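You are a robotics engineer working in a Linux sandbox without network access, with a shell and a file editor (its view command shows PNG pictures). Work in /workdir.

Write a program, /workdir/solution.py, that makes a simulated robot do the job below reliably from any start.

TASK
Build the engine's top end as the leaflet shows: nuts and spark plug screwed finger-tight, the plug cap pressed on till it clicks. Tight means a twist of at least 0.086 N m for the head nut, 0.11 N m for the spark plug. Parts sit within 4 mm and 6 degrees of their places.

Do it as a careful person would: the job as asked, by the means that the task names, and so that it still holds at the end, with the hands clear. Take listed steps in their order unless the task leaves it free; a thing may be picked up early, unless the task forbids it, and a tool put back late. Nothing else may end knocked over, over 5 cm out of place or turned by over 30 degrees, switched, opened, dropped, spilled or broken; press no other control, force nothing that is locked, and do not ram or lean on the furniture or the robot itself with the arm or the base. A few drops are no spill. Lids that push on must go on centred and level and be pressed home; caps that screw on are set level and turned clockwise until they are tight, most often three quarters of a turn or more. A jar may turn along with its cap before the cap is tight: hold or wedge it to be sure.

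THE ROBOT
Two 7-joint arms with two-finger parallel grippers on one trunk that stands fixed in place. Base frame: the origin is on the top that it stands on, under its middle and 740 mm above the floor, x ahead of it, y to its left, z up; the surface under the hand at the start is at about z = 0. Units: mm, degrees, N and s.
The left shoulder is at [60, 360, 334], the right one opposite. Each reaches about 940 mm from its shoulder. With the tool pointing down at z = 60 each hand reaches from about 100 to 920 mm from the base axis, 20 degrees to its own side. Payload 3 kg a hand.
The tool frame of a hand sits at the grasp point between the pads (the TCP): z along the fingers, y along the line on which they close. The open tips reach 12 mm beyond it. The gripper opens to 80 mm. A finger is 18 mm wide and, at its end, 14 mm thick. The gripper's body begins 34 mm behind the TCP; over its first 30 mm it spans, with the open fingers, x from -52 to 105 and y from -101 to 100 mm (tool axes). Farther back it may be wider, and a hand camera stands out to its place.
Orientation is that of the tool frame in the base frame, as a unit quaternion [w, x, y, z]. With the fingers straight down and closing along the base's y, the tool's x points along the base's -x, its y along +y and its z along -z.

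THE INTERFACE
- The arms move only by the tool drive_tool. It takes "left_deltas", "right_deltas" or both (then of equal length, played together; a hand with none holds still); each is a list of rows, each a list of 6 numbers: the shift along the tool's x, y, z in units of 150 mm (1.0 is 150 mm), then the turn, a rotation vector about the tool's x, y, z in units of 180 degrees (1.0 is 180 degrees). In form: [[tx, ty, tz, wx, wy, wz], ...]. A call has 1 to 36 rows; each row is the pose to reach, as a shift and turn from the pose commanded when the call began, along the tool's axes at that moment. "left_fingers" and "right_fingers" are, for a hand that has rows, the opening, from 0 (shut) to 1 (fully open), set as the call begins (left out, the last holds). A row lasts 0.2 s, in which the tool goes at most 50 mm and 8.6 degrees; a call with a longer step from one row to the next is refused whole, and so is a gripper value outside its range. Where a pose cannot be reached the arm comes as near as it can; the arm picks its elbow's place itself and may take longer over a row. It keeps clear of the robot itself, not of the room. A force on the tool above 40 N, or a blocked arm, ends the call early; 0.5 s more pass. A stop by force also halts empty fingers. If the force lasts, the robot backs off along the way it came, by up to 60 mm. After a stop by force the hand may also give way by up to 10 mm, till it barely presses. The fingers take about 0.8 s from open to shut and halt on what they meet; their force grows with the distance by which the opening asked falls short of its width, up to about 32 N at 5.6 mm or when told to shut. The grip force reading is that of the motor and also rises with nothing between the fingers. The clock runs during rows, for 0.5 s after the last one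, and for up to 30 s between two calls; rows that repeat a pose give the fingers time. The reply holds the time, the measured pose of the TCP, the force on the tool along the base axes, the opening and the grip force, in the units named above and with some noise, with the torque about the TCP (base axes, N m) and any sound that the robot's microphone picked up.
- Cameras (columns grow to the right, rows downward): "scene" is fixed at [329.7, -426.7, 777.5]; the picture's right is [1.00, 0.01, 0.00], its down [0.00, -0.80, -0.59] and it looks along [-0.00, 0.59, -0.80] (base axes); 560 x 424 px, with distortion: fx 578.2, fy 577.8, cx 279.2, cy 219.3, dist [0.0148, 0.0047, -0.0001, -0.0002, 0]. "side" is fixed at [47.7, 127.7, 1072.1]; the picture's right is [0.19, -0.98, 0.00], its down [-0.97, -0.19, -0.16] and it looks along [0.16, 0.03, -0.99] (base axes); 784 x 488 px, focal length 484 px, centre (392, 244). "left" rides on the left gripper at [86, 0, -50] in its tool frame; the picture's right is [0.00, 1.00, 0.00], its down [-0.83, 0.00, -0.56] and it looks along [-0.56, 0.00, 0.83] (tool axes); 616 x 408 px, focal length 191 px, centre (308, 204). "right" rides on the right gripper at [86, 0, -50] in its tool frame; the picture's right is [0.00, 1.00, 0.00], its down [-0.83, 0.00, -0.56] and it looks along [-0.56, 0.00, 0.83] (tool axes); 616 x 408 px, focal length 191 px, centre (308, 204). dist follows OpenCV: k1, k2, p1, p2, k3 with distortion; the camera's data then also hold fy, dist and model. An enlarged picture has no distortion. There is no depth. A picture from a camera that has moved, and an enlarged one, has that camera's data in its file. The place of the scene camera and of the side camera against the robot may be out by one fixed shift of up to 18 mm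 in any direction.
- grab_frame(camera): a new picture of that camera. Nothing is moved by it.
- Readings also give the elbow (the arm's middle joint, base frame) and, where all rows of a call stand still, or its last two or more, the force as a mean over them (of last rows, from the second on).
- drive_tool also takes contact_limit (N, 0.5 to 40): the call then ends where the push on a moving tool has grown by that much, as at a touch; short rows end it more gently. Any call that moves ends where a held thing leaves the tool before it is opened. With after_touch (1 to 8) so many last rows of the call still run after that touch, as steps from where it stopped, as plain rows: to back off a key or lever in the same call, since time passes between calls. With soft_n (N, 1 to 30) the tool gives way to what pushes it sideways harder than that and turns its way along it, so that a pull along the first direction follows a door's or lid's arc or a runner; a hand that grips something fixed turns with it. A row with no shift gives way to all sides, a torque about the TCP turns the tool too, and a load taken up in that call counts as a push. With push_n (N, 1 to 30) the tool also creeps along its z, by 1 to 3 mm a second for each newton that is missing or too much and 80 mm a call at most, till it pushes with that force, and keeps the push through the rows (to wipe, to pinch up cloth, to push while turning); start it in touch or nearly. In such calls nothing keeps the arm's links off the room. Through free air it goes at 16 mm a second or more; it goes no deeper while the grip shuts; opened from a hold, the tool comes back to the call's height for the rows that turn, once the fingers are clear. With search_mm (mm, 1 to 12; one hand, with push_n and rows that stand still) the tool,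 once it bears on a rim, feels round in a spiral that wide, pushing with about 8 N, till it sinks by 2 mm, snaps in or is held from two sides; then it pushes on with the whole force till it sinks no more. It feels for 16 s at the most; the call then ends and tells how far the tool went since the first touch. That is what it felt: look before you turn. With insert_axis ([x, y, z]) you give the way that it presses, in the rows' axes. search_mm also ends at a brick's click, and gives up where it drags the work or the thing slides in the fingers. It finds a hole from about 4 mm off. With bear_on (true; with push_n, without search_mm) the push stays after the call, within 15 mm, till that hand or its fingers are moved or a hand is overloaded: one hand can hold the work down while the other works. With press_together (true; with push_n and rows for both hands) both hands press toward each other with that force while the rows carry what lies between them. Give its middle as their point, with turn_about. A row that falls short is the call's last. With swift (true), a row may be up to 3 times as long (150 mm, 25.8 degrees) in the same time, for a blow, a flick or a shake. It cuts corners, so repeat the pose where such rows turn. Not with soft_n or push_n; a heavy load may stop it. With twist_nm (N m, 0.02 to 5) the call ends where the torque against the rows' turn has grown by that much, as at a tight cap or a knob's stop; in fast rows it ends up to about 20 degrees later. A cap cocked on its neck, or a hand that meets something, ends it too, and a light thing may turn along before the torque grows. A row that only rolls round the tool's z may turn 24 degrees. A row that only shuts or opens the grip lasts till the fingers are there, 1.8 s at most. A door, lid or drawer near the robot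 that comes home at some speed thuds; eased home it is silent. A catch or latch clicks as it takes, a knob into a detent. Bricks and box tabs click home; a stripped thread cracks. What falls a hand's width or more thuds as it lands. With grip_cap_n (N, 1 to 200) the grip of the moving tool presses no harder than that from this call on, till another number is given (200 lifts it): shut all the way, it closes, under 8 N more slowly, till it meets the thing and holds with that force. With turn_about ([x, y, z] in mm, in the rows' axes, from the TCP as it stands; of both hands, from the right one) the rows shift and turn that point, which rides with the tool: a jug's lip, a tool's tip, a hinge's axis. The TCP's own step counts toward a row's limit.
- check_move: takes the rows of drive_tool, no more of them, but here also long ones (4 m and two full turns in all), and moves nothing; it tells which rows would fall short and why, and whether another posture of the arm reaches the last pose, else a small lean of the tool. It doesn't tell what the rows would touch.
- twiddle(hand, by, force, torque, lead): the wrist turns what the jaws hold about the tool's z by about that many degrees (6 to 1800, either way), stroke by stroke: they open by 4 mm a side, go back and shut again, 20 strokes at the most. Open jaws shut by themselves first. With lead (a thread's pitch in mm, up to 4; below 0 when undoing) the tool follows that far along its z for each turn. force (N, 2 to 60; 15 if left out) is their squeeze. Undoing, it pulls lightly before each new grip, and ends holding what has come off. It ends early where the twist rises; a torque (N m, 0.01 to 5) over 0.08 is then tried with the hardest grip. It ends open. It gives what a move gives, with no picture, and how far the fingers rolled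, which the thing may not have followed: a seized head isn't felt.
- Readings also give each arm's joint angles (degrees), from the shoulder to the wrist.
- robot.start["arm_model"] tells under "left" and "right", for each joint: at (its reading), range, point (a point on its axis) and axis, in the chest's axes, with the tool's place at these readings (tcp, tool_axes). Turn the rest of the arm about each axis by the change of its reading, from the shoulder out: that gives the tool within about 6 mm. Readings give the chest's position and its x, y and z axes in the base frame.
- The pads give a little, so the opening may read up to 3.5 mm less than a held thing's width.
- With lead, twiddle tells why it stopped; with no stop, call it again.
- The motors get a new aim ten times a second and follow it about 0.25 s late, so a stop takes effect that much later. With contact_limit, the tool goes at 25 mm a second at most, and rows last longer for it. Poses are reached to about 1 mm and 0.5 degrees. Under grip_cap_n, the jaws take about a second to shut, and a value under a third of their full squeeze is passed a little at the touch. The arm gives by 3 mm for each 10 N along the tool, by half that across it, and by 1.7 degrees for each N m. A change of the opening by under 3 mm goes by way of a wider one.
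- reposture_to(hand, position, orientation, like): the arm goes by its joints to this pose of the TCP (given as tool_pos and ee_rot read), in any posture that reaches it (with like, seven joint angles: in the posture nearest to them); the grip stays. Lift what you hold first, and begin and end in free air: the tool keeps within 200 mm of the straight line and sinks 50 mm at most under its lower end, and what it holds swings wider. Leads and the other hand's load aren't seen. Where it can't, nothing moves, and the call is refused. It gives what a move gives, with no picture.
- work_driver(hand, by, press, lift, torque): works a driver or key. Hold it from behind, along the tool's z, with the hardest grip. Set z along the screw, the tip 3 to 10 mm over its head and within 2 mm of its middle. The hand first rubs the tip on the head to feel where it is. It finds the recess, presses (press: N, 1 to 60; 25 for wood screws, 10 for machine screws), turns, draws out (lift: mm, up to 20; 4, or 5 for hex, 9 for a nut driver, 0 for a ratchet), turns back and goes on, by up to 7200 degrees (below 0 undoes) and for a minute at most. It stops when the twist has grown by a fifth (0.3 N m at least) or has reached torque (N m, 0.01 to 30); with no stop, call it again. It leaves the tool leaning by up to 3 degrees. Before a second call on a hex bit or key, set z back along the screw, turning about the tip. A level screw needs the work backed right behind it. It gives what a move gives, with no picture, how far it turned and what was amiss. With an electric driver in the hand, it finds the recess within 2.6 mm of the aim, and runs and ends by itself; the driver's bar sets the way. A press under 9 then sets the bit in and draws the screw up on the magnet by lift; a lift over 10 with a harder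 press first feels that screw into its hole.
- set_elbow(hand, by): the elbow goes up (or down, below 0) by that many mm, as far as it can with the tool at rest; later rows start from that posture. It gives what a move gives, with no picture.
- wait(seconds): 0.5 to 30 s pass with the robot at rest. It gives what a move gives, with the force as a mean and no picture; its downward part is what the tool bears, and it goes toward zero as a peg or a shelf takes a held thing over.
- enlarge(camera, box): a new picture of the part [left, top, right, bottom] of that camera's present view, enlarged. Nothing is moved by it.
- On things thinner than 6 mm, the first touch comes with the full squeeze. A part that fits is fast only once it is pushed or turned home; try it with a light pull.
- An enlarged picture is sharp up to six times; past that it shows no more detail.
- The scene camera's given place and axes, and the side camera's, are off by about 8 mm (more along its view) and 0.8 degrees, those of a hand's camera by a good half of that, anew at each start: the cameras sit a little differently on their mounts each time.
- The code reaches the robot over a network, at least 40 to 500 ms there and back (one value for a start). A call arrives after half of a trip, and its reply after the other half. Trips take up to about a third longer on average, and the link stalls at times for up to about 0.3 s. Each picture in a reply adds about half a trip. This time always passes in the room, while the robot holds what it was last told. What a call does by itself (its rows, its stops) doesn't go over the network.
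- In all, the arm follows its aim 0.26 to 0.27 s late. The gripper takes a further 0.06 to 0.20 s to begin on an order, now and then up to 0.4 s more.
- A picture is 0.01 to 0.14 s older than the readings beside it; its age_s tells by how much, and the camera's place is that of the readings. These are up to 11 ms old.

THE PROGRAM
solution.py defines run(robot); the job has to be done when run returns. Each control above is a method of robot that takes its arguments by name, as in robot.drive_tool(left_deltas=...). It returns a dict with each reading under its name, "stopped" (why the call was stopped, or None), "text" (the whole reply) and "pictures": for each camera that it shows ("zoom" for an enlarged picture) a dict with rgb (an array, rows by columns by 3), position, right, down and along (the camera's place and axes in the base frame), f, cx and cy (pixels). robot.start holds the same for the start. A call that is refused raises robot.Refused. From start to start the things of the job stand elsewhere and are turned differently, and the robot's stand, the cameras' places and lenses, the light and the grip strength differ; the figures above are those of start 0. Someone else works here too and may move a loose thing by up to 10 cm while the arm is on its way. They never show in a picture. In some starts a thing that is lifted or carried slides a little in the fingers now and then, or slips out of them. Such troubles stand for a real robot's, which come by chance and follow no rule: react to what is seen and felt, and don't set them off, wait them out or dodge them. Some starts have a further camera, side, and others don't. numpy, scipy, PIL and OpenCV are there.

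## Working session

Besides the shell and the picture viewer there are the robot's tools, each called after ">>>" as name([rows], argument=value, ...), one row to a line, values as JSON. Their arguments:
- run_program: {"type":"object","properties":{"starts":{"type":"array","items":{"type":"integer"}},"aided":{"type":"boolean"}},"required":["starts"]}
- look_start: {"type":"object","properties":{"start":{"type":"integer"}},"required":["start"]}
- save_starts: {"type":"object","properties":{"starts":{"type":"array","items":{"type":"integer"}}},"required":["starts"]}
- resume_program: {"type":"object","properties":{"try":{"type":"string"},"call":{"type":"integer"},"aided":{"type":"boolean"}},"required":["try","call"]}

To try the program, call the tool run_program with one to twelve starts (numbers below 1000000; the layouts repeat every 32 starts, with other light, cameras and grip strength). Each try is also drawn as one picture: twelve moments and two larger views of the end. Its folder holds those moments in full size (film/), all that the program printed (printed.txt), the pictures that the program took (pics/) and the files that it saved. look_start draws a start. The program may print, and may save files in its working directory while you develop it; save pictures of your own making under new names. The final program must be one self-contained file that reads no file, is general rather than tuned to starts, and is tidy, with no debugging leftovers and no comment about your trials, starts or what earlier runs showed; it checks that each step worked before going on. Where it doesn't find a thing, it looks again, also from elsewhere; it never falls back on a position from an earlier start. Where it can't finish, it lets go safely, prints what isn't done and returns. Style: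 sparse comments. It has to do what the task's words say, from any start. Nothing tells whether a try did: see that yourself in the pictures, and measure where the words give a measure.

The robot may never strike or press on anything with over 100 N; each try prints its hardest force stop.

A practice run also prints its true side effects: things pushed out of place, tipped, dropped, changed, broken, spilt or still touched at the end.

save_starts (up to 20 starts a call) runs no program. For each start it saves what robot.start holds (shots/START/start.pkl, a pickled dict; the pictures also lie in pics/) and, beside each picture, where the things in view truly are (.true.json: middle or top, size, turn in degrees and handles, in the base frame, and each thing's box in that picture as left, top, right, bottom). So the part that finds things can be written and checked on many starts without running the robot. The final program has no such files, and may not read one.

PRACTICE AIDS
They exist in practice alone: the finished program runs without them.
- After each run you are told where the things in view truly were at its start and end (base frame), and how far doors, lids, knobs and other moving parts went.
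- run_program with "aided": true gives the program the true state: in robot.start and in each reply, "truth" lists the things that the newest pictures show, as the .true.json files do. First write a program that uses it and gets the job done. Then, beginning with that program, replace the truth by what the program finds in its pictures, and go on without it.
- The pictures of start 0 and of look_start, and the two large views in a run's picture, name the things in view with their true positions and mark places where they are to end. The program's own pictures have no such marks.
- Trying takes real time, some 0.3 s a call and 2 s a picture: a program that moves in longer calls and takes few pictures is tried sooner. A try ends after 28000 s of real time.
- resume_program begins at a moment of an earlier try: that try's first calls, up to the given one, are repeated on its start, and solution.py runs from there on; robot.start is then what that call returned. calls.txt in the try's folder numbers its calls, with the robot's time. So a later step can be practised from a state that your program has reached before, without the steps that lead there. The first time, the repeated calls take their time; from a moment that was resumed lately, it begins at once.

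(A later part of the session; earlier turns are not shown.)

```bash
cd /workdir; cat src/10_* src/20_* src/30_* src/40_*
```

```text
"""Builds the top end of a two-stroke engine in the order of its leaflet. Units: mm, degrees, N."""
import copy
import itertools

import cv2
import numpy as np
from scipy import ndimage
from scipy.optimize import least_squares
from scipy.spatial import ConvexHull
from scipy.spatial.transform import Rotation

X, Y, Z = np.eye(3)
DOWN = np.diag([-1.0, 1.0, -1.0])
norm = np.linalg.norm


class Failed(Exception):
    """A step did not work."""


def vec(*v):
    return np.array(v, float)


def unit(v):
    return v / np.maximum(norm(v, axis=-1, keepdims=True), 1e-9)


def dot(a, b):
    return np.einsum("...i,...i", a, b)


def turn(axis, degrees=1.0):
    return Rotation.from_rotvec(np.multiply.outer(degrees, axis), degrees=True).as_matrix()


def rotvec(R):
    return Rotation.from_matrix(R).as_rotvec(degrees=True)


def aligning(a, b):
    """The least turn that takes one direction to another."""
    axis = np.cross(a, b)
    return turn(unit(axis) if norm(axis) > 1e-6 else X, np.degrees(np.arctan2(norm(axis), a @ b)))


def wrap(angle, period=360.0):
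    return (angle + period / 2) % period - period / 2


class Pose:
    def __init__(self, p=(0, 0, 0), R=np.eye(3)):
        self.p, self.R = np.array(p, float), np.array(R, float)

    def __matmul__(self, other):
        return Pose(self.at(other.p), self.R @ other.R)

    def __add__(self, shift):
        return Pose(self.p + shift, self.R)

    def __sub__(self, shift):
        return Pose(self.p - shift, self.R)

    def at(self, points):
        return np.asarray(points, float) @ self.R.T + self.p

    def local(self, points):
        return (np.asarray(points, float) - self.p) @ self.R

    @property
    def inv(self):
        return Pose(-self.p @ self.R, self.R.T)

    @property
    def yaw(self):
        return np.degrees(np.arctan2(self.R[1, 0] - self.R[0, 1], self.R[0, 0] + self.R[1, 1]))

    @property
    def tilt(self):
        return np.degrees(np.arccos(np.clip(self.R[2, 2], -1, 1)))

    def toward(self, other, share):
        return Pose(self.p + share * (other.p - self.p), self.R @ turn(rotvec(self.R.T @ other.R), share))


def upright(p, yaw=0.0):
    return Pose(p, turn(Z, yaw))


class Chain:
    """Kinematics of one seven-joint arm, from the model that the robot gives."""

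    def __init__(self, model, chest):
        self.zero, self.limits = np.array(model["at"]), np.array(model["range"])
        self.points, self.axes = chest.at(model["point"]), unit(np.array(model["axis"]) @ chest.R.T)
        self.home = chest @ Pose(model["tcp"], Rotation.from_matrix(np.array(model["tool_axes"]).T).as_matrix())
        shoulder, _, upper, elbow, wrist, _, flange = self.points
        a = self.axes
        fore = a[4] * np.sign(dot(a[4], elbow - wrist))
        tool, plate = self.home.R[:, 2], a[5] * np.sign(a[0, 2])
        balls = [(1, shoulder + k * a[1], 66) for k in (-62, 0, 62)]
        balls += [(2, shoulder + k * (upper - shoulder), 64) for k in (0.35, 0.55, 0.75)]
        balls += [(3, elbow + k * a[3], 62) for k in (-66, 0, 66)]
        balls += [(4, wrist + k * fore, 58) for k in (330, 280, 225)]
        balls += [(4, wrist + k * fore + s * plate, r)
                  for k, s, r in ((170, 50, 48), (115, 75, 40), (60, 82, 42), (0, 82, 50))]
        balls += [(5, wrist, 54), (5, flange - 107 * tool, 52), (5, flange - 140 * tool, 50), (5, flange - 60 * tool, 50)]
        balls += [(6, flange - 20 * tool, 50)]
        self.link = np.array([b[0] for b in balls])
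        self.centres = np.array([b[1] for b in balls])
        self.radii = np.array([b[2] for b in balls], float)

    def frames(self, q):
        q = np.atleast_2d(q)
        R, t, out = np.eye(3), np.zeros(3), []
        for k in range(7):
            step = turn(self.axes[k], q[:, k] - self.zero[k])
            t = t + (R @ (self.points[k] - step @ self.points[k])[..., None])[..., 0]
            R = R @ step
            out.append((R, t))
        return np.stack([R for R, _ in out], 1), np.stack([t for _, t in out], 1)

    def tool(self, q):
        R, t = self.frames(q)
        return [Pose(b, a) @ self.home for a, b in zip(R[:, 6], t[:, 6])]

    def balls(self, q):
        R, t = self.frames(q)
        return np.einsum("nkij,kj->nki", R[:, self.link], self.centres) + t[:, self.link]

    @staticmethod
    def _angle(axis, u, v):
        return np.degrees(np.arctan2(np.cross(u, v) @ axis, dot(u, v) - (u @ axis) * (v @ axis)))

    def _two_angles(self, a, b, u, v, side):
        """The turns about the square axes b, then a, that take u to v."""
        u, v = np.broadcast_arrays(unit(u), unit(v))
        with np.errstate(invalid="ignore"):
            mid = np.outer(v @ a, a) + np.outer(u @ b, b)
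            mid += np.outer(side * np.sqrt(1 - dot(mid, mid)), np.cross(a, b))
        return self._angle(a, mid, v), self._angle(b, u, mid)

    def postures(self, pose, rolls=None, margin=4.0):
        """All joint angles that reach a pose, for a range of angles of the last joint."""
        a, zero = self.axes, self.zero
        shoulder, elbow, wrist = self.points[[0, 3, 4]]
        if rolls is None:
            rolls = np.arange(self.limits[6, 0] + margin + 1, self.limits[6, 1] - margin, 4.0)
        q7, s5, s1 = [g.ravel() for g in np.meshgrid(rolls, (-1, 1), (-1, 1))]
        goal, back = pose @ self.home.inv, turn(a[6], zero[6] - q7)
        R = goal.R @ back
        t = goal.at(self.points[6] - back @ self.points[6])
        span = norm(R @ wrist + t - shoulder, axis=1)
        u, v = wrist - elbow, shoulder - elbow
        with np.errstate(invalid="ignore"):
            bend = np.degrees(np.arccos((u @ u + v @ v - span ** 2) / (2 * norm(u) * norm(v))))
        straight = self._angle(a[3], u, v)
        d4 = straight - np.sign(straight) * bend
        R4 = turn(a[3], np.nan_to_num(d4))
        seen = np.einsum("nji,nj->ni", R, shoulder - t) - wrist
        d5, d6 = self._two_angles(a[4], a[5], seen, v @ R4 + elbow - wrist, s5)
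        R3 = R @ (R4 @ turn(a[4], np.nan_to_num(d5)) @ turn(a[5], np.nan_to_num(d6))).transpose(0, 2, 1)
        d1, d2 = self._two_angles(a[0], a[1], a[2], R3 @ a[2], s1)
        rest = (turn(a[0], np.nan_to_num(d1)) @ turn(a[1], np.nan_to_num(d2))).transpose(0, 2, 1) @ R3
        d3 = self._angle(a[2], a[3], rest @ a[3])
        middle = self.limits.mean(1)
        q = middle + wrap(np.c_[d1, d2, d3, d4, d5, d6, q7 - zero[6]] + zero - middle)
        return q[(q > self.limits[:, 0] + margin).all(1) & (q < self.limits[:, 1] - margin).all(1)]


class Solid:
    """A box with rounded upright edges, given by its bounds in a frame."""

    def __init__(self, xs, ys, zs, corner=0.0, frame=Pose()):
        self.bounds, self.corner, self.frame = np.sort(np.array([xs, ys, zs], float)), corner, frame
        self.pose = frame @ Pose(self.bounds.mean(1))
        self.half = np.ptp(self.bounds, axis=1) / 2

    def within(self, frame):
        return Solid(*self.bounds, self.corner, frame @ self.frame)

    def grown(self, by):
        return Solid(*(self.bounds + (-by, by)), self.corner + by, self.frame)

    def distance(self, points):
        q = abs(self.pose.local(points)) - self.half
        a, b = q[..., 0] + self.corner, q[..., 1] + self.corner
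        side = np.hypot(np.maximum(a, 0), np.maximum(b, 0)) + np.minimum(np.maximum(a, b), 0) - self.corner
        return np.hypot(np.maximum(side, 0), np.maximum(q[..., 2], 0)) + np.minimum(np.maximum(side, q[..., 2]), 0)

    def skin(self, step):
        grid = np.stack(np.meshgrid(*[np.linspace(-h, h, int(np.ceil(2 * h / step)) + 1) for h in self.half]), -1)
        grid = grid[(abs(grid) > self.half - 1e-6).any(-1)]
        core = np.clip(grid[:, :2], self.corner - self.half[:2], self.half[:2] - self.corner)
        out = grid[:, :2] - core
        grid[:, :2] = core + unit(out) * np.minimum(norm(out, axis=1, keepdims=True), self.corner)
        return self.pose.at(grid)


def post(radius, z0, z1, x=0.0, y=0.0):
    return Solid((x - radius, x + radius), (y - radius, y + radius), (z0, z1), radius)


def gap(solids, points, radii=0.0, most=60.0):
    """The least distance from each set of balls (the last axis but one) to any solid."""
    best = np.full(points.shape[:-2], most)
    if points.size == 0:
        return best
    flat = points.reshape(-1, 3)
    low, high = flat.min(0), flat.max(0)
    for s in solids:
        if s.distance((low + high) / 2) - norm(high - low) / 2 - np.max(radii) < most:
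            best = np.minimum(best, (s.distance(points) - radii).min(-1))
    return best


HAND = [Solid((-22, 22), (-102, 102), (-65, -34)), Solid((-32, 32), (-102, 102), (-100, -65)),
        Solid((-53, -25), (-17, 17), (-82, -40)), Solid((74, 107), (-16, 16), (-78, -38)),
        Solid((25, 80), (-8, 8), (-98, -58)), Solid((-30, 30), (-98, 98), (-150, -100))]
HAND_SKIN = np.vstack([s.skin(step) for s, step in zip(HAND, (8, 13, 7, 7, 9, 16))])
HAND_HULL = np.vstack([s.skin(34) for s in HAND])
LENS = Pose((86.3, 0, -50), turn(Y, -34.2) @ turn(Z, 90))


def fingers(opening):
    w = opening / 2
    return [Solid((-x, x), (s * (w + a), s * (w + b)), zs) for s in (-1, 1)
            for x, a, b, zs in ((9, 0, 14, (-6, 12)), (10, 8, 22, (-16, -6)), (10.5, 14, 27, (-34, -16)))]


def finger_skin(opening, step=4.7):
    return np.vstack([s.skin(step) for s in fingers(opening)])


TRUNK = [post(50, 0, 70), Solid((-110, 55), (-32, 32), (60, 130)),
         post(27, 0, 1200).within(Pose((0, 0, 110), turn(Y, -11.5)))]


def arm_base(shoulder):
    x, y, z = shoulder
    return [post(64, 0, z - 50, x, y), post(100, 0, 158, x, y), Solid((x - 135, x + 35), (y - 96, y + 96), (0, 45), 20)]


WEIGHT = vec(1, 1, 1, 0.8, 0.5, 0.5, 0.25)


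class Arm:
    """One arm with its hand and camera: plans round the room's solids and moves."""

    def __init__(self, cell, side):
        self.cell, self.side = cell, side
        start = cell.state
        self.chain = Chain(start["arm_model"][side], Pose(start["chest position"], np.array(start["chest axes"]).T))
        self.shoulder = self.chain.points[0]
        self.base = arm_base(self.shoulder)
        self.core = self.base + [post(92, -95, 330).within(Pose(self.shoulder))]
        self.thing, self.held, self.width = None, Pose(), 0.0
        self.mount = Pose()
        self.other = None
        self.aim = self.pose

    def read(self, name):
        return np.array(self.cell.state[f"{self.side}_{name}"], float)

    @property
    def q(self):
        return self.read("joint angles")

    @property
    def pose(self):
        return Pose(self.read("tool_pos"), Rotation.from_quat(np.roll(self.read("ee_rot"), -1)).as_matrix())

    @property
    def opening(self):
        return float(self.read("grip_width"))

    @property
    def force(self):
        return self.read("wrist_force")

    @property
    def load(self):
        return self.held.at(self.thing.kind.skin) if self.thing else np.zeros((0, 3))

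    def links(self, more=0.0):
        sizes = 0.9 * self.chain.radii + more
        return [post(r, -r, r).within(Pose(c)) for c, r in zip(self.chain.balls(self.q)[0], sizes)]

    def solids(self):
        return self.base + self.links(20) + [s.grown(15).within(self.pose) for s in HAND + fingers(self.opening)]

    def check_hold(self):
        if self.thing and self.opening < 0.5 * self.width:
            raise Failed(f"the {self.thing.kind.name} slipped out of the fingers")

    def link_gap(self, Q, with_other=True):
        """Room round the links, and between the hand and its own arm, for each posture."""
        c = self.chain
        R, t = c.frames(Q)
        balls = np.einsum("nkij,kj->nki", R[:, c.link], c.centres) + t[:, c.link]
        hand = np.einsum("nij,kj->nki", R[:, 6], c.home.at(HAND_HULL[::2])) + t[:, 6, None]
        moving, outer, inner, fore = c.link > 1, c.link > 4, c.link < 3, c.link == 4
        room = self.cell.solids() + (self.other.solids() if with_other else self.other.core)
        best = np.minimum(gap(room, balls[:, moving], c.radii[moving]), gap(self.base, balls[:, c.link > 3], c.radii[c.link > 3]))
        apart = norm(balls[:, outer, None] - balls[:, None, inner], axis=-1) - c.radii[outer, None] - c.radii[inner]
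        best = np.minimum(best, apart.min((1, 2)) + 12)
        for links, slack in ((inner, 0), (fore, 22)):
            apart = norm(hand[:, :, None] - balls[:, None, links], axis=-1) - c.radii[links]
            best = np.minimum(best, apart.min((1, 2)) + slack)
        return best

    def hand_gap(self, poses, points, skip=(), with_other=True):
        room = self.cell.solids(skip) + self.base + (self.other.solids() if with_other else self.other.core)
        return gap(room, np.array([p.at(points) for p in poses]))

    def cost(self, Q, near):
        limits = self.chain.limits
        edge = np.minimum(Q - limits[:, 0], limits[:, 1] - Q)
        return (0.3 * norm((Q - near) * WEIGHT, axis=1) + 0.5 * abs(Q[:, 2]) + 0.2 * abs(Q[:, 4])
                + 2 * np.maximum(25 - edge, 0).sum(1))

    def follow(self, q, poses):
        """The postures that a straight move through the poses leads to, or None."""
        path = [q]
        for a, b in zip(poses, poses[1:]):
            spin = rotvec(a.R.T @ b.R)
            n = int(max(norm(a.p - b.p) / 30, norm(spin) / 10)) + 1
            for k in range(1, n + 1):
                Q = self.chain.postures(a.toward(b, k / n), path[-1][6] + np.arange(-20, 21.0), margin=3)
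                step = norm(Q - path[-1], axis=1)
                if not len(Q) or step.min() > 32:
                    return None
                path.append(Q[step.argmin()])

    def posture(self, poses, with_other=True, need=8.0):
        """The best posture at the first pose from which the arm can go straight through the others, and its cost."""
        Q = self.chain.postures(poses[-1])
        Q = Q[(abs(Q[:, 0]) < 150) & (abs(Q[:, 2]) < 100)]
        if not len(Q):
            return None
        room = self.link_gap(Q, with_other)
        cost = self.cost(Q, self.q) + (60 - room) + 5 * np.maximum(20 - room, 0)
        for k in [k for k in np.argsort(cost) if room[k] >= need][:12:2]:
            path = self.follow(Q[k], poses[::-1])
            if path is not None and self.link_gap(path, with_other).min() >= need:
                return path[-1], cost[k]
        return None

    def route(self, goal):
        """Postures to pass on the way to a goal posture."""
        shell = np.vstack([HAND_HULL, finger_skin(self.opening, 30), self.load])

        def room(Q):
            return np.minimum(self.link_gap(Q), self.hand_gap(self.chain.tool(Q), shell) - 8)

        start = self.q
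        need = min(14.0, room(np.array([start, goal])).min() - 2)

        def free(a, b):
            share = np.linspace(0, 1, int(abs((b - a) * WEIGHT).max() / 2.5) + 2)[:, None]
            ends = np.minimum(share, 1 - share)[:, 0] * norm((b - a) * WEIGHT)
            return (room(a + share * (b - a)) >= np.minimum(need + ends / 2, 14)).all()

        if free(start, goal):
            return [goal]
        rng = np.random.default_rng(len(self.cell.solids()))
        trees = [[[start]], [[goal]]]
        for k in range(500):
            mine, theirs = trees[k % 2], trees[1 - k % 2]
            root = mine[rng.integers(len(mine))]
            q = root[-1] + rng.uniform(0, 0.6) * (theirs[0][0] - root[-1]) + rng.normal(0, 12 + k / 25, 7)
            q = np.clip(q, self.chain.limits[:, 0] + 8, self.chain.limits[:, 1] - 8)
            if room(q[None])[0] < 14 or not free(root[-1], q):
                continue
            mine.append(root + [q])
            for branch in sorted(theirs, key=lambda b: norm((b[-1] - q) * WEIGHT))[:2]:
                if free(q, branch[-1]):
                    path = mine[-1] + branch[::-1]
                    return (path[::-1] if k % 2 else path)[1:]
        raise Failed(f"no free way for the {self.side} arm")

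    def travel(self, goal):
        for stop in self.route(goal):
            n = int(abs((stop - self.q) * WEIGHT).max() / 35) + 1
            for q in np.linspace(self.q, stop, n + 1)[1:]:
                pose = self.chain.tool(q)[0]
                try:
                    reply = self.cell.call("reposture_to", hand=self.side, position=pose.p.tolist(), like=q.tolist(),
                                           orientation=np.roll(Rotation.from_matrix(pose.R).as_quat(), 1).tolist())
                    self.aim = self.pose if reply["stopped"] else pose
                except Failed:
                    reply = self.glide(self.chain.tool(np.linspace(self.q, q, 80)))
                self.check_hold()
                if reply["stopped"]:
                    raise Failed(f"the {self.side} arm was stopped: {reply['stopped']}")

    def glide(self, poses):
        """Drives the tool along a close row of poses."""
        length = np.cumsum([max(norm(a.p - b.p) / 30, norm(rotvec(a.R.T @ b.R)) / 5) for a, b in zip([self.aim] + poses, poses)])
        stops = [poses[k] for k in np.flatnonzero(np.diff(length // 1, append=np.inf))]
        for k in range(0, len(stops), 20):
            reply = self.drive([self.row(pose) for pose in stops[k:k + 20]])
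            if reply["stopped"] or norm(self.pose.p - stops[k:k + 20][-1].p) > 20:
                raise Failed(f"the {self.side} arm does not get to {poses[-1].p.round()}")
        return reply

    def row(self, pose):
        return np.r_[self.aim.local(pose.p), rotvec(self.aim.R.T @ pose.R).round(3)]

    def drive(self, rows, opening=None, **options):
        """Plays rows (mm, degrees) and keeps track of the pose that the robot then aims at."""
        rows = np.array(rows, float)
        options[f"{self.side}_deltas"] = (rows / vec(150, 150, 150, 180, 180, 180)).tolist()
        if opening is not None:
            options[f"{self.side}_fingers"] = float(np.clip(opening / 80, 0, 1))
        reply = self.cell.call("drive_tool", **options)
        start, self.aim = self.aim, self.aim @ Pose(rows[-1, :3], turn(rows[-1, 3:]))
        if "row's line" in (reply["stopped"] or "") and not rows[-1, 3:].any():
            way = unit(self.aim.p - start.p)
            self.aim = start + way * (way @ (self.pose.p - start.p))
        elif reply["stopped"] or "out of reach" in reply["text"] or "push_n" in options:
            self.aim = self.pose
        self.check_hold()
        return reply

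    def move(self, goal, step=25.0, hold=0, **options):
        """Goes straight to a pose, by so many mm a row."""
        whole = self.row(goal)
        n = min(int(max(norm(whole[:3]) / step, norm(whole[3:]) / 7)) + 1, 36 - hold)
        return self.drive([whole * min(k / n, 1) for k in range(1, n + hold + 1)], **options)

    def reach(self, goal, step=25.0):
        self.move(goal, step, hold=1)
        if norm(self.pose.p - goal.p) > 8:
            raise Failed(f"the {self.side} hand fell short of {goal.p.round()}")

    def shift(self, by, step=25.0, **options):
        return self.move(self.aim + by, step, **options)

    def settle(self, goal, within=0.35):
        """Goes to a pose and trims away what the joints' friction leaves of the level distance."""
        self.move(goal, 10)
        for _ in range(5):
            miss = (goal.p - self.pose.p) * vec(1, 1, 0)
            if norm(miss) < within:
                break
            self.shift(0.7 * miss)

    def rest_force(self):
        self.drive(np.zeros((4, 6)))
        return self.read("mean force")

    def grip(self, opening, **options):
        return self.drive(np.zeros((1, 6)), opening, **options)
```

```bash
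cd /workdir; cat src/50_* src/55_* src/60_*
```

```text
def ring(radius, z, x=0.0, y=0.0, sides=0):
    n = sides or int(np.clip(radius * 3, 16, 40))
    a = np.arange(n) * 2 * np.pi / n
    r = radius / np.cos(np.pi / n) ** (1.0 if sides else 0.7)
    return np.c_[x + r * np.cos(a), y + r * np.sin(a), np.full(n, z)]


def square(half_x, half_y, z, corner=0.0, x=0.0, y=0.0):
    a = np.radians(np.linspace(0, 90, 6) if corner else [45])
    return np.vstack([np.c_[x + sx * (half_x - corner) + corner * np.cos(a + k * np.pi / 2),
                            y + sy * (half_y - corner) + corner * np.sin(a + k * np.pi / 2), np.full(len(a), z)]
                      for k, (sx, sy) in enumerate(((1, 1), (-1, 1), (-1, -1), (1, -1)))])


class Body:
    """A convex body between a lower and an upper outline; `show` weighs its top rim, sides and bottom rim."""

    def __init__(self, low, high, show=(1, 1, 1), frame=Pose()):
        if np.isscalar(high):
            high = np.c_[low[:, :2], np.full(len(low), high)]
        self.low, self.high, self.show = frame.at(low), frame.at(high), show
        self.up = frame.R[:, 2]
        self.sides = unit(np.cross(np.roll(self.low, -1, 0) - self.low, self.high - self.low))
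        self.normals = np.vstack([self.sides, self.up, -self.up])
        self.offsets = dot(self.normals, np.vstack([self.low, self.high[0], self.low[0]]))
        self.corners = np.vstack([self.low, self.high])
        self.centre = self.corners.mean(0)
        self.radius = norm(self.corners - self.centre, axis=1).max()

    def edges(self):
        up, before = np.tile(self.up, (len(self.low), 1)), np.roll(self.sides, 1, 0)
        return [(self.high, np.roll(self.high, -1, 0), self.sides, up, self.show[0]),
                (self.low, self.high, self.sides, before, self.show[1]),
                (self.low, np.roll(self.low, -1, 0), self.sides, -up, self.show[2])]

    def hides(self, points, eye):
        way, to = points - eye, self.centre - eye
        hidden = (to @ to - self.radius ** 2) * dot(way, way) < (way @ to) ** 2
        if hidden.any():
            depth = self.normals @ points[hidden].T - self.offsets[:, None] + 0.25
            rate = self.normals @ -way[hidden].T
            t = -depth / np.where(abs(rate) < 1e-9, 1e-9, rate)
            hidden[hidden] = np.where(rate < 0, t, 0).max(0) < np.where(rate >= 0, t, 1).min(0)
        return hidden


def block(solid):
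    return Body(square(*solid.half[:2], -solid.half[2], 0.98 * solid.corner), solid.half[2], frame=solid.pose)


class Shape:
    """The edges of a thing: those of its bodies, and marks (outline, weight, facing) on their faces."""

    def __init__(self, bodies, marks=(), step=1.0):
        self.bodies = bodies
        edges = [e for b in bodies for e in b.edges()]
        edges += [(m, np.roll(m, -1, 0), *[np.tile(facing, (len(m), 1))] * 2, w) for m, w, facing in marks]
        rows = []
        for starts, ends, lefts, rights, weight in edges:
            for a, b, n, m in zip(starts, ends, lefts, rights) if weight else ():
                count = int(np.ceil(norm(b - a) / step))
                sharp = not 0.9 < n @ m < 1 - 1e-9
                rows += [np.r_[a + (b - a) * (k + 0.5) / count, unit(b - a), n, m, sharp, weight * norm(b - a) / count]
                         for k in range(count)]
        rows = np.array(rows)
        self.points, self.tangents, self.lefts, self.rights = np.split(rows[:, :12], 4, 1)
        self.sharp, self.weights = rows[:, 12] > 0, rows[:, 13]

    def seen_from(self, eye, most=9999):
        """The points, tangents and weights of the edges that show from a place in the thing's frame."""
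        left, right = dot(eye - self.points, self.lefts) > 0, dot(eye - self.points, self.rights) > 0
        k = np.flatnonzero(np.where(self.sharp, left | right, left != right))
        k = k[::len(k) // most + 1]
        for body in self.bodies:
            k = k[~body.hides(self.points[k], eye)]
        return self.points[k], self.tangents[k], self.weights[k]


def rod(radius, z0, z1, show=(1, 1, 1), x=0.0, y=0.0, sides=0, frame=Pose()):
    return Body(ring(radius, z0, x, y, sides), z1, show, frame)


def cone(r0, z0, r1, z1, show=(1, 1, 1)):
    return Body(ring(r0, z0), ring(r0, z1) * vec(r1 / r0, r1 / r0, 1), show)


def hole(radius, z, x=0.0, y=0.0, weight=1.0):
    return ring(radius, z, x, y), weight, Z


STUDS = [(-23.0, 23.0), (23.0, -23.0), (-23.0, -23.0), (23.0, 23.0)]
DECK, STUD_TOP, POCKET_TOP, POCKET_Y = 100.0, 201.0, 78.0, -85.0
FINS = [(4.4, 21.5, 10.5), (4.4, -21.5, 10.5), (13.3, 0, 32), (23, 0, 15.5), (31.3, 0, 32), (38.3, 0, 30.5), (45.7, 0, 25.5)]
SIDEWAYS = Pose((0, 0, 0), turn(Y, 90))

ENGINE = Shape(
    [Body(square(59.8, 90, 0, 0, y=-24.9), 5.8, (1, 0, 0.5)),
     Body(square(27, 33, 6, 5, y=-79), POCKET_TOP, (1, 0.3, 0.3)),
     Body(square(34, 34, 86, 6), DECK, (1, 0, 0)),
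     rod(45, -34, 34, (0, 0, 0), frame=Pose((0, 0, 50)) @ SIDEWAYS),
     rod(7.5, -64, 64, (0, 0, 0), frame=Pose((0, 0, 50)) @ SIDEWAYS),
     rod(19.8, DECK, 134, (0, 1, 0))] + [rod(3.4, DECK, STUD_TOP, (2, 1, 0), x, y) for x, y in STUDS],
    [(square(10.5, 15.5, POCKET_TOP, y=POCKET_Y), 2, Z)] + [hole(5.3, DECK, x, y) for x, y in STUDS[::2]], 2.0)
REED = Shape([Body(square(15, 3, 0), square(15, 9.6, 20), (0, 0.5, 0.5)), Body(square(15, 9.6, 20), 25, (0, 0.5, 0)),
              Body(square(23, 18, 25, 7), 30, (1, 0.5, 1)), rod(12.5, 30, 49.5, (1, 1, 0.3))], [hole(8, 50)])
DOWEL = Shape([rod(5, 0, 16)], [hole(4, 16)], 0.6)
GASKET = Shape([Body(square(31.5, 31.5, 0, 5), 1.5, (1, 0, 0.5))],
               [hole(21.3, 1.5)] + [hole(5.3, 1.5, x, y) for x, y in STUDS], 1.5)
BARREL = Shape([Body(square(49, 33, 14, 10), 66, (1, 0.2, 0)), Body(square(33, 33, 0, 5), 14, (0, 0, 0)),
                rod(14, 33, 57, (1, 0.7, 0), frame=Pose((0, 0, 28), turn(X, 90)))],
               [(square(30.5, 30.5, 66, 5), 1, Z), hole(20, 66)] + [hole(5.2, 66, x, y, 1.5) for x, y in STUDS], 1.5)
HEAD = Shape([Body(square(48.5, 33, 0, 11), 5, (0.3, 0, 0.5)), Body(square(46, 31, 5, 8), 23.5, (0, 0, 0))],
             [hole(11.3, 24), hole(7.3, 24)] + [hole(r, 24, x, y) for x, y in STUDS for r in (4.3, 7.2)]
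             + [(square(1, half, 24, x=s * x, y=y), 0.5, Z) for s in (-1, 1) for x, y, half in FINS], 1.0)
NUT = Shape([rod(7.3, 0.5, 1.4, (0.5, 0, 1)), rod(6.3, 1.2, 18, (1.5, 0.6, 0), sides=6)], [hole(4.2, 18, weight=1.5)], 0.7)
PLUG = Shape([rod(6.8, 0, 12, (0, 1, 0.7)), rod(9.2, 12, 22, (0, 1, 0.7)), rod(10.4, 22, 31.5, (1, 0.7, 0.7), sides=6),
              rod(7.8, 31.5, 33.5, (0.5, 0, 0)), rod(5.9, 33.5, 46, (0, 1, 0.5)), rod(5.4, 46, 60, (0, 1, 0)),
              cone(5.4, 60, 3.6, 64, (0, 1, 0)), rod(3, 64, 72.5, (2, 1, 1))])
CAP = Shape([rod(10.4, 0, 9, (0.5, 1, 1)), cone(10.4, 9, 9.2, 12, (0, 1, 0)), rod(9.2, 12, 43.5, (0.5, 1, 0)),
             cone(9.2, 43.5, 6.0, 49, (1, 1, 0))], [hole(3.5, 49, weight=1.5)])
SHEET = Pose((0, 0, 0), turn(X, -28.7))
LEAFLET = Shape([Body(square(210, 0.5, 0), 301, frame=SHEET)], step=5)


class Hold:
    """Where a part may be gripped: about a point, at some turns of the hand, across a width."""

    def __init__(self, point, width, yaws=range(0, 360, 10), penalty=0.0, back=0.0):
        self.point, self.width, self.yaws, self.penalty, self.back = point, width, yaws, penalty, back


class Kind:
    """A kind of part. Its edges match by about `usual`; it is the same after a turn of `period` (0: any turn)."""

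    def __init__(self, name, shape, usual, solids, period, holds, looks=lambda colours, edges: True):
        self.name, self.shape, self.solids, self.period, self.holds = name, shape, solids, period, holds
        self.usual, self.looks = usual, looks
        self.top = max(s.bounds[2, 1] for s in solids)
        self.skin = np.vstack([s.skin(16) for s in solids])
        self.middle = vec(0, 0, self.top / 2)
        self.size = 2 * norm(self.skin - self.middle, axis=1).max()
        self.corners = np.vstack([body.corners for body in shape.bodies])
        self.grain = float(np.clip(self.size / 25, 1.5, 4))

    def laid(self, R):
        """The pose of this orientation with the middle over the origin and the lowest point on it."""
        return Pose(np.r_[-(R @ self.middle)[:2], -(self.corners @ R[2]).min()], R)

    def spun(self, R, period):
        step = np.degrees(4 * self.grain / self.size)
        return [self.laid(turn(Z, a) @ R) for a in np.linspace(0, period, int(period / step) + 1, endpoint=False)]

    def standing(self):
        return self.spun(np.eye(3), self.period)

    def fallen(self):
        """The poses in which it lies on the other faces of its hull."""
        hull, downs = ConvexHull(self.corners), [-Z] + ([turn(X, 22) @ -Z] if self.period <= 60 and self.top > 40 else [])
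        for face, plane in zip(hull.simplices, hull.equations):
            shares = np.linalg.lstsq((self.corners[face] - self.middle).T, plane[:3], rcond=None)[0]
            twins = turn(Z, np.arange(0, 360, self.period if self.period > 60 else 5)) @ plane[:3]
            if shares.min() > -1e-6 and (twins @ np.array(downs).T).max() < 0.98:
                downs.append(plane[:3])
        return [pose for down in downs[1:] for pose in self.spun(aligning(down, -Z), self.period if down[2] > 0.99 else 360)]


def shiny(colours, edges):
    return np.ptp(np.percentile(np.sqrt(colours(edges).mean(1)), (10, 95))) > 1.6


def tinted(spots, low, high):
    """A test of how much redder than green a part is at some spots."""
    def test(colours, _):
        r, g, _ = np.median(colours(spots), 0)
        return low < (r - g) / (r + g) < high
    return test


def gasket(name, low, high):
    return Kind(name, GASKET, 0.62, [Solid((-31.5, 31.5), (-31.5, 31.5), (0, 1.5), 5)], 90,
                [Hold(turn(Z, a) @ (x, 0, z), 63, (a, a + 180), penalty) for a in (0, 90)
                 for x, z, penalty in ((0, 9, 0), (0, 11, 10), (2, 11, 10), (-2, 11, 10), (28, 9, 60), (-28, 9, 60))],
                tinted(ring(25, 1.5), low, high))


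KINDS = {k.name: k for k in (
    Kind("reed valve", REED, 0.47, [Solid((-23, 23), (-18, 18), (0, 30), 7), post(12.5, 30, 50)], 180, [Hold((0, 0, 47), 25)]),
    Kind("dowel", DOWEL, 0.46, [post(5, 0, 16)], 0, [Hold((0, 0, 16), 10), Hold((0, 0, 15), 10, penalty=70, back=6.5)], shiny),
    gasket("base gasket", -1, -0.03),
    Kind("barrel", BARREL, 0.56, [Solid((-49, 49), (-33, 33), (0, 66), 10), Solid((-14, 14), (-57, -33), (14, 42))], 360,
         [Hold((x, 0, 68), 66, (0, 180), 4 * abs(x)) for x in (0, 12, -12, 24, -24)]
         + [Hold((x, 0, 70), 29, (90, 270), 150) for x in (34.5, -34.5)]),
    gasket("head gasket", 0.1, 1),
    Kind("head", HEAD, 0.5, [Solid((-49, 49), (-33, 33), (0, 24), 10)], 180,
         [Hold((x, 0, z), 66, (0, 180), 2.5 * abs(x) + 5 * (z - 17)) for x in (0, 16, -16, 32, -32) for z in (17, 27)]),
    Kind("nut", NUT, 0.5, [post(7.5, 0, 18)], 60,
         [Hold((0, 0, z), 13, range(a, a + 360, 60), 3 * abs(a) + 8 * (z - 17)) for a in (0, 10, -10, 20, -20) for z in (17, 23)],
         shiny),
    Kind("spark plug", PLUG, 0.36, [post(12, 0, 33), post(6, 33, 73)], 60, [Hold((0, 0, 49), 12), Hold((0, 0, 62), 12, penalty=60)], shiny),
    Kind("plug cap", CAP, 0.5, [post(10.5, 0, 49)], 0, [Hold((0, 0, 40), 19), Hold((0, 0, 48), 19, penalty=40)],
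         tinted(np.linspace(10 * Z, 40 * Z, 9), 0.25, 1)))}
CASE = [Solid((-60, 60), (-115, 65), (0, 6)), Solid((-27, 27), (-112, -40), (0, POCKET_TOP), 5),
        Solid((-34, 34), (-34, 34), (0, DECK), 5), post(20, DECK, 136)]
CASE += [post(r, -h, h).within(Pose((0, 0, 50)) @ SIDEWAYS) for r, h in ((45, 37), (18, 45), (8, 65))]
CASE += [post(3.5, DECK, STUD_TOP, x, y) for x, y in STUDS] + [post(7, 0, 12, x, y) for x in (-49, 49) for y in (-104, 54)]
HOLDER = Solid((40, 100), (-330, -190), (0, 39))
RACK = [Solid((-97, -53), (100, 300), (0, 4)), Solid((-91, -83), (105, 295), (0, 18)), Solid((-67, -59), (105, 295), (0, 18))]
SHELVES = [(CASE[0], 6), (HOLDER, 39), (HOLDER, 5), (Solid((-91, -59), (105, 295), (0, 18)), 18)]


class Thing:
    def __init__(self, kind, pose):
        self.kind, self.pose = kind, pose

    @property
    def middle(self):
        return self.pose.at(self.kind.middle)

    def solids(self):
        return [s.within(self.pose) for s in self.kind.solids]


def sample(image, uv):
    flat = uv.reshape(-1, 2).astype(np.float32)
    rows = np.pad(flat, ((0, -len(flat) % 4096 + 4096), (0, 0))).reshape(-1, 4096, 2)
    return cv2.remap(image, rows, None, cv2.INTER_LINEAR).reshape(-1, image.shape[2])[:len(flat)].reshape(*uv.shape[:-1], -1)


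def doubled(normals):
    x, y = normals[..., 0], normals[..., 1]
    return np.stack([x * x - y * y, 2 * x * y], -1)


def edge_field(image):
    """Thin ridges on a picture's edges, near 1 whatever their contrast, as cosine and sine of twice their normal."""
    smooth = cv2.GaussianBlur(np.sqrt(image.astype(np.float32) + 4), (0, 0), 0.8)
    gx, gy = cv2.Scharr(smooth, -1, 1, 0) / 32, cv2.Scharr(smooth, -1, 0, 1) / 32
    xx, yy, xy = (gx * gx).sum(2), (gy * gy).sum(2), (gx * gy).sum(2)
    floor = 0.012 + 4 * np.percentile((xx + yy)[::3, ::3], 30)
    return np.dstack([xx - yy, 2 * xy]) / (cv2.dilate(xx + yy, np.ones((3, 3))) + np.float32(floor))[..., None]


class View:
    """A picture, the pose of its camera, and the bodies that stand in its way."""

    def __init__(self, picture, mount=Pose()):
        axes = np.array([picture["right"], picture["down"], picture["along"]]).T
        self.given = Pose(picture["position"], Rotation.from_matrix(axes).as_matrix())
        self.pose = self.given @ mount
        self.rgb, self.f = picture["rgb"], float(picture["f"])
        self.centre = np.float32([picture["cx"] - 0.5, picture["cy"] - 0.5])
        self.screens, self.fields = [], {}

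    def behind(self, solids):
        """The same view with more things in its way."""
        corners = np.c_[(vec(*self.rgb.shape[1::-1]) * ((0, 0), (1, 0), (1, 1), (0, 1)) - self.centre) / self.f, np.ones(4)]
        inward = unit(np.cross(corners, np.roll(corners, -1, 0)))
        other = copy.copy(self)
        other.screens = self.screens + [block(s) for s in solids if (inward @ self.pose.local(s.pose.p)).min() > -norm(s.half)]
        return other

    def pixels(self, seen):
        return self.centre + self.f * seen[..., :2] / np.maximum(seen[..., 2:], 1e-3)

    def project(self, points):
        return self.pixels(self.pose.local(points))

    def scale(self, point):
        return self.f / max(self.pose.local(point)[2], 20)

    def shows(self, points, border=2):
        uv = self.project(points)
        ok = (uv > border).all(1) & (uv < vec(*self.rgb.shape[1::-1]) - 1 - border).all(1)
        for body in self.screens:
            ok[ok] = ~body.hides(points[ok], self.pose.p)
        return ok

    def field(self, blur=0.0):
        level = round(2 * np.log2(blur)) if blur > 0.7 else None
        if level not in self.fields:
            if level is None:
                self.fields[level] = edge_field(self.rgb)
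            else:
                sigma = 2 ** (level / 2)
                self.fields[level] = cv2.GaussianBlur(self.field(), (0, 0), sigma) * np.float32(np.hypot(1, sigma / 0.9) ** 0.8)
        return self.fields[level]

    def edges(self, shape, pose):
        points, tangents, weights = shape.seen_from(pose.local(self.pose.p))
        keep = self.shows(pose.at(points))
        return points[keep], tangents[keep], weights[keep]

    def trace(self, points, tangents):
        """Where edge points (camera frame) show, their normals there, and how much they are foreshortened."""
        uv = self.pixels(points)
        along = (self.pixels(points + 0.1 * tangents) - uv) * points[..., 2:] / (0.1 * self.f)
        length = np.maximum(norm(along, axis=-1), 1e-6)
        return uv, along[..., ::-1] * vec(1, -1) / length[..., None], length

    def response(self, uv, normals, blur=0.0):
        return dot(sample(self.field(blur), uv), doubled(normals))


def match(shape, views, poses, blur):
    """How well the shape's edges show, 0 to 1, at each of some poses that lie near the first."""
    R, p = np.array([x.R for x in poses]), np.array([x.p for x in poses])
    total, count = np.zeros(len(poses)), 1e-6
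    for view in views:
        points, tangents, weights = view.edges(shape, poses[0])
        if len(points) < 8:
            continue
        thin = slice(None, None, len(points) * len(poses) // 250000 + 1)
        rot = (view.pose.R.T @ R).transpose(0, 2, 1)
        uv, normals, length = view.trace(points[thin] @ rot + view.pose.local(p)[:, None], tangents[thin] @ rot)
        w = weights[thin] * length * thin.step
        total += (w * np.minimum(view.response(uv, normals, blur * view.scale(poses[0].p)), 1)).sum(1)
        count += w.sum(1)
    return total / count


def scan(shape, view, rests, spots, blur):
    """The match of the shape in each of some poses about the origin, moved to each of some spots near one another."""
    middle = spots.mean(0)
    shifts = np.float32((spots - middle) @ view.pose.R).T[:, :, None]
    field = view.field(blur * view.scale(middle))
    scores = np.zeros((len(rests), len(spots)))
    for k, rest in enumerate(rests):
        seen = view.pose.inv @ (rest + middle)
        points, tangents, weights = shape.seen_from(seen.inv.p, 130)
        _, normals, length = view.trace(seen.at(points), tangents @ seen.R.T)
        x, y, z = np.float32(seen.at(points)).T[:, None] + shifts
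        found = cv2.remap(field, view.centre[0] + view.f * x / z, view.centre[1] + view.f * y / z, cv2.INTER_LINEAR)
        wanted = doubled(normals) * (weights * length)[:, None] / (weights @ length + 1e-6)
        scores[k] = found.reshape(len(spots), -1) @ np.float32(wanted.ravel())
    return scores


def sweep(shape, view, rests, spots, grain, count=1):
    """The poses, best first and apart from one another, that match best among all rests at all spots."""
    middle = rests[0].at(shape.points.mean(0))
    spots = spots[view.shows(spots + middle)]
    scores, chosen = np.zeros(len(spots)), np.zeros(len(spots), int)
    patches = np.unique((spots[:, :2] - spots[:, :2].min(0, initial=1e4)) // 125, axis=0, return_inverse=True)[1].ravel()
    for patch in set(patches):
        table = scan(shape, view, rests, spots[patches == patch], grain / 2)
        scores[patches == patch], chosen[patches == patch] = table.max(0), table.argmax(0)
    found = []
    while len(found) < count and scores.max(initial=0) > 0.08:
        k = scores.argmax()
        found.append(rests[chosen[k]] + spots[k])
        scores[norm(spots - spots[k], axis=1) < 6 * grain] = 0
    return found


def grid(xs, ys, step):
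    return np.stack(np.meshgrid(np.arange(*xs, step), np.arange(*ys, step), 0.0), -1).reshape(-1, 3)


def register(view, shape, pose, reach=0, doubt=30.0):
    """The shift across the line of sight that lays a shape on its picture, and how well it then fits."""
    across = aligning(Z, unit(pose.p - view.pose.p))[:, :2]
    x = np.zeros(2)
    if reach:
        shifts = grid((-reach, reach), (-reach, reach), 1.5)[:, :2]
        x = shifts[scan(shape, view, [Pose((0, 0, 0), pose.R)], pose.p + shifts @ across.T, 1.2).argmax()]
    x = adjust(shape, [view], lambda x, _: pose + across @ x, (doubt, doubt), (1.0, 0.5, 0.25), x)
    return across @ x, match(shape, [view], [pose + across @ x], 0.3)[0]


def adjust(shape, views, place, spread, widths, start=None):
    """Moves the parameters of place(x, view), the shape's pose as that view takes it, till the edges fit.

    `spread` is how far each parameter is expected to be from zero; `widths` (mm) narrow down the search for edges.
    """
    spread = np.array(spread, float)
    x = np.zeros(len(spread)) if start is None else np.array(start, float)
    for width in widths:
        rates, profiles, weights = [], [], []
        offsets = np.linspace(-4 * width, 4 * width, 33)
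        for view in views:
            pose = place(x, view)
            points, tangents, w = view.edges(shape, pose)
            if len(points) < 8:
                continue
            seen = view.pose.inv @ pose
            uv, normals, length = view.trace(seen.at(points), tangents @ seen.R.T)
            scale = view.f / seen.at(points)[:, 2]
            moved = [view.project(place(x + 0.01 * e, view).at(points)) - uv for e in np.eye(len(x))]
            rates.append(100 * dot(np.array(moved), normals).T / scale[:, None])
            line = uv[:, None] + normals[:, None] * np.multiply.outer(scale, offsets)[..., None]
            profiles.append(np.maximum(view.response(line, normals[:, None], width * scale.mean() / 5), 0) ** 2)
            weights.append(w * length)
        if not rates:
            break
        J, profile, w = np.vstack(rates), np.vstack(profiles), np.concatenate(weights)
        step = np.zeros(len(x))
        for _ in range(15):
            pull = profile * np.exp(-0.5 * ((offsets - (J @ step)[:, None]) / width) ** 2)
            mass = pull.sum(1)
            trust = w * mass / (mass + 0.4 / width) / (6 * width ** 2)
            target = pull @ offsets / (mass + 1e-9)
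            step = np.linalg.solve((J.T * trust) @ J + np.diag(spread ** -2), J.T @ (trust * target) - x / spread ** 2)
        x = x + step
    return x


def rim_scores(view, poses):
    """How plainly the top rim of a dowel breaks the even stripes of its stud, at each of some poses along the stud."""
    azimuth = np.degrees(np.arctan2(*(view.pose.p - poses[0].p)[1::-1]))
    arc = turn(Z, azimuth + np.linspace(-60, 60, 15)) @ (4.6 * X) + 16 * Z
    points = np.array([pose.p + arc + Z * np.arange(-1, 1.1, 0.5)[:, None, None] for pose in poses])
    light = np.sqrt(sample(view.rgb, view.project(points)).mean(-1) + 4)
    steps = abs(light[:, 2:] - light[:, :-2]).mean((1, 2))
    return steps / (np.median(steps) + 0.1) / 5


def nudged(pose, x, pivot=None):
    """A pose shifted by x[:3] and turned by x[3:] about a point, both in the axes that it is given in."""
    pivot, R = pose.p if pivot is None else pivot, turn(x[3:6])
    return Pose(pivot + R @ (pose.p - pivot) + x[:3], R @ pose.R)
```

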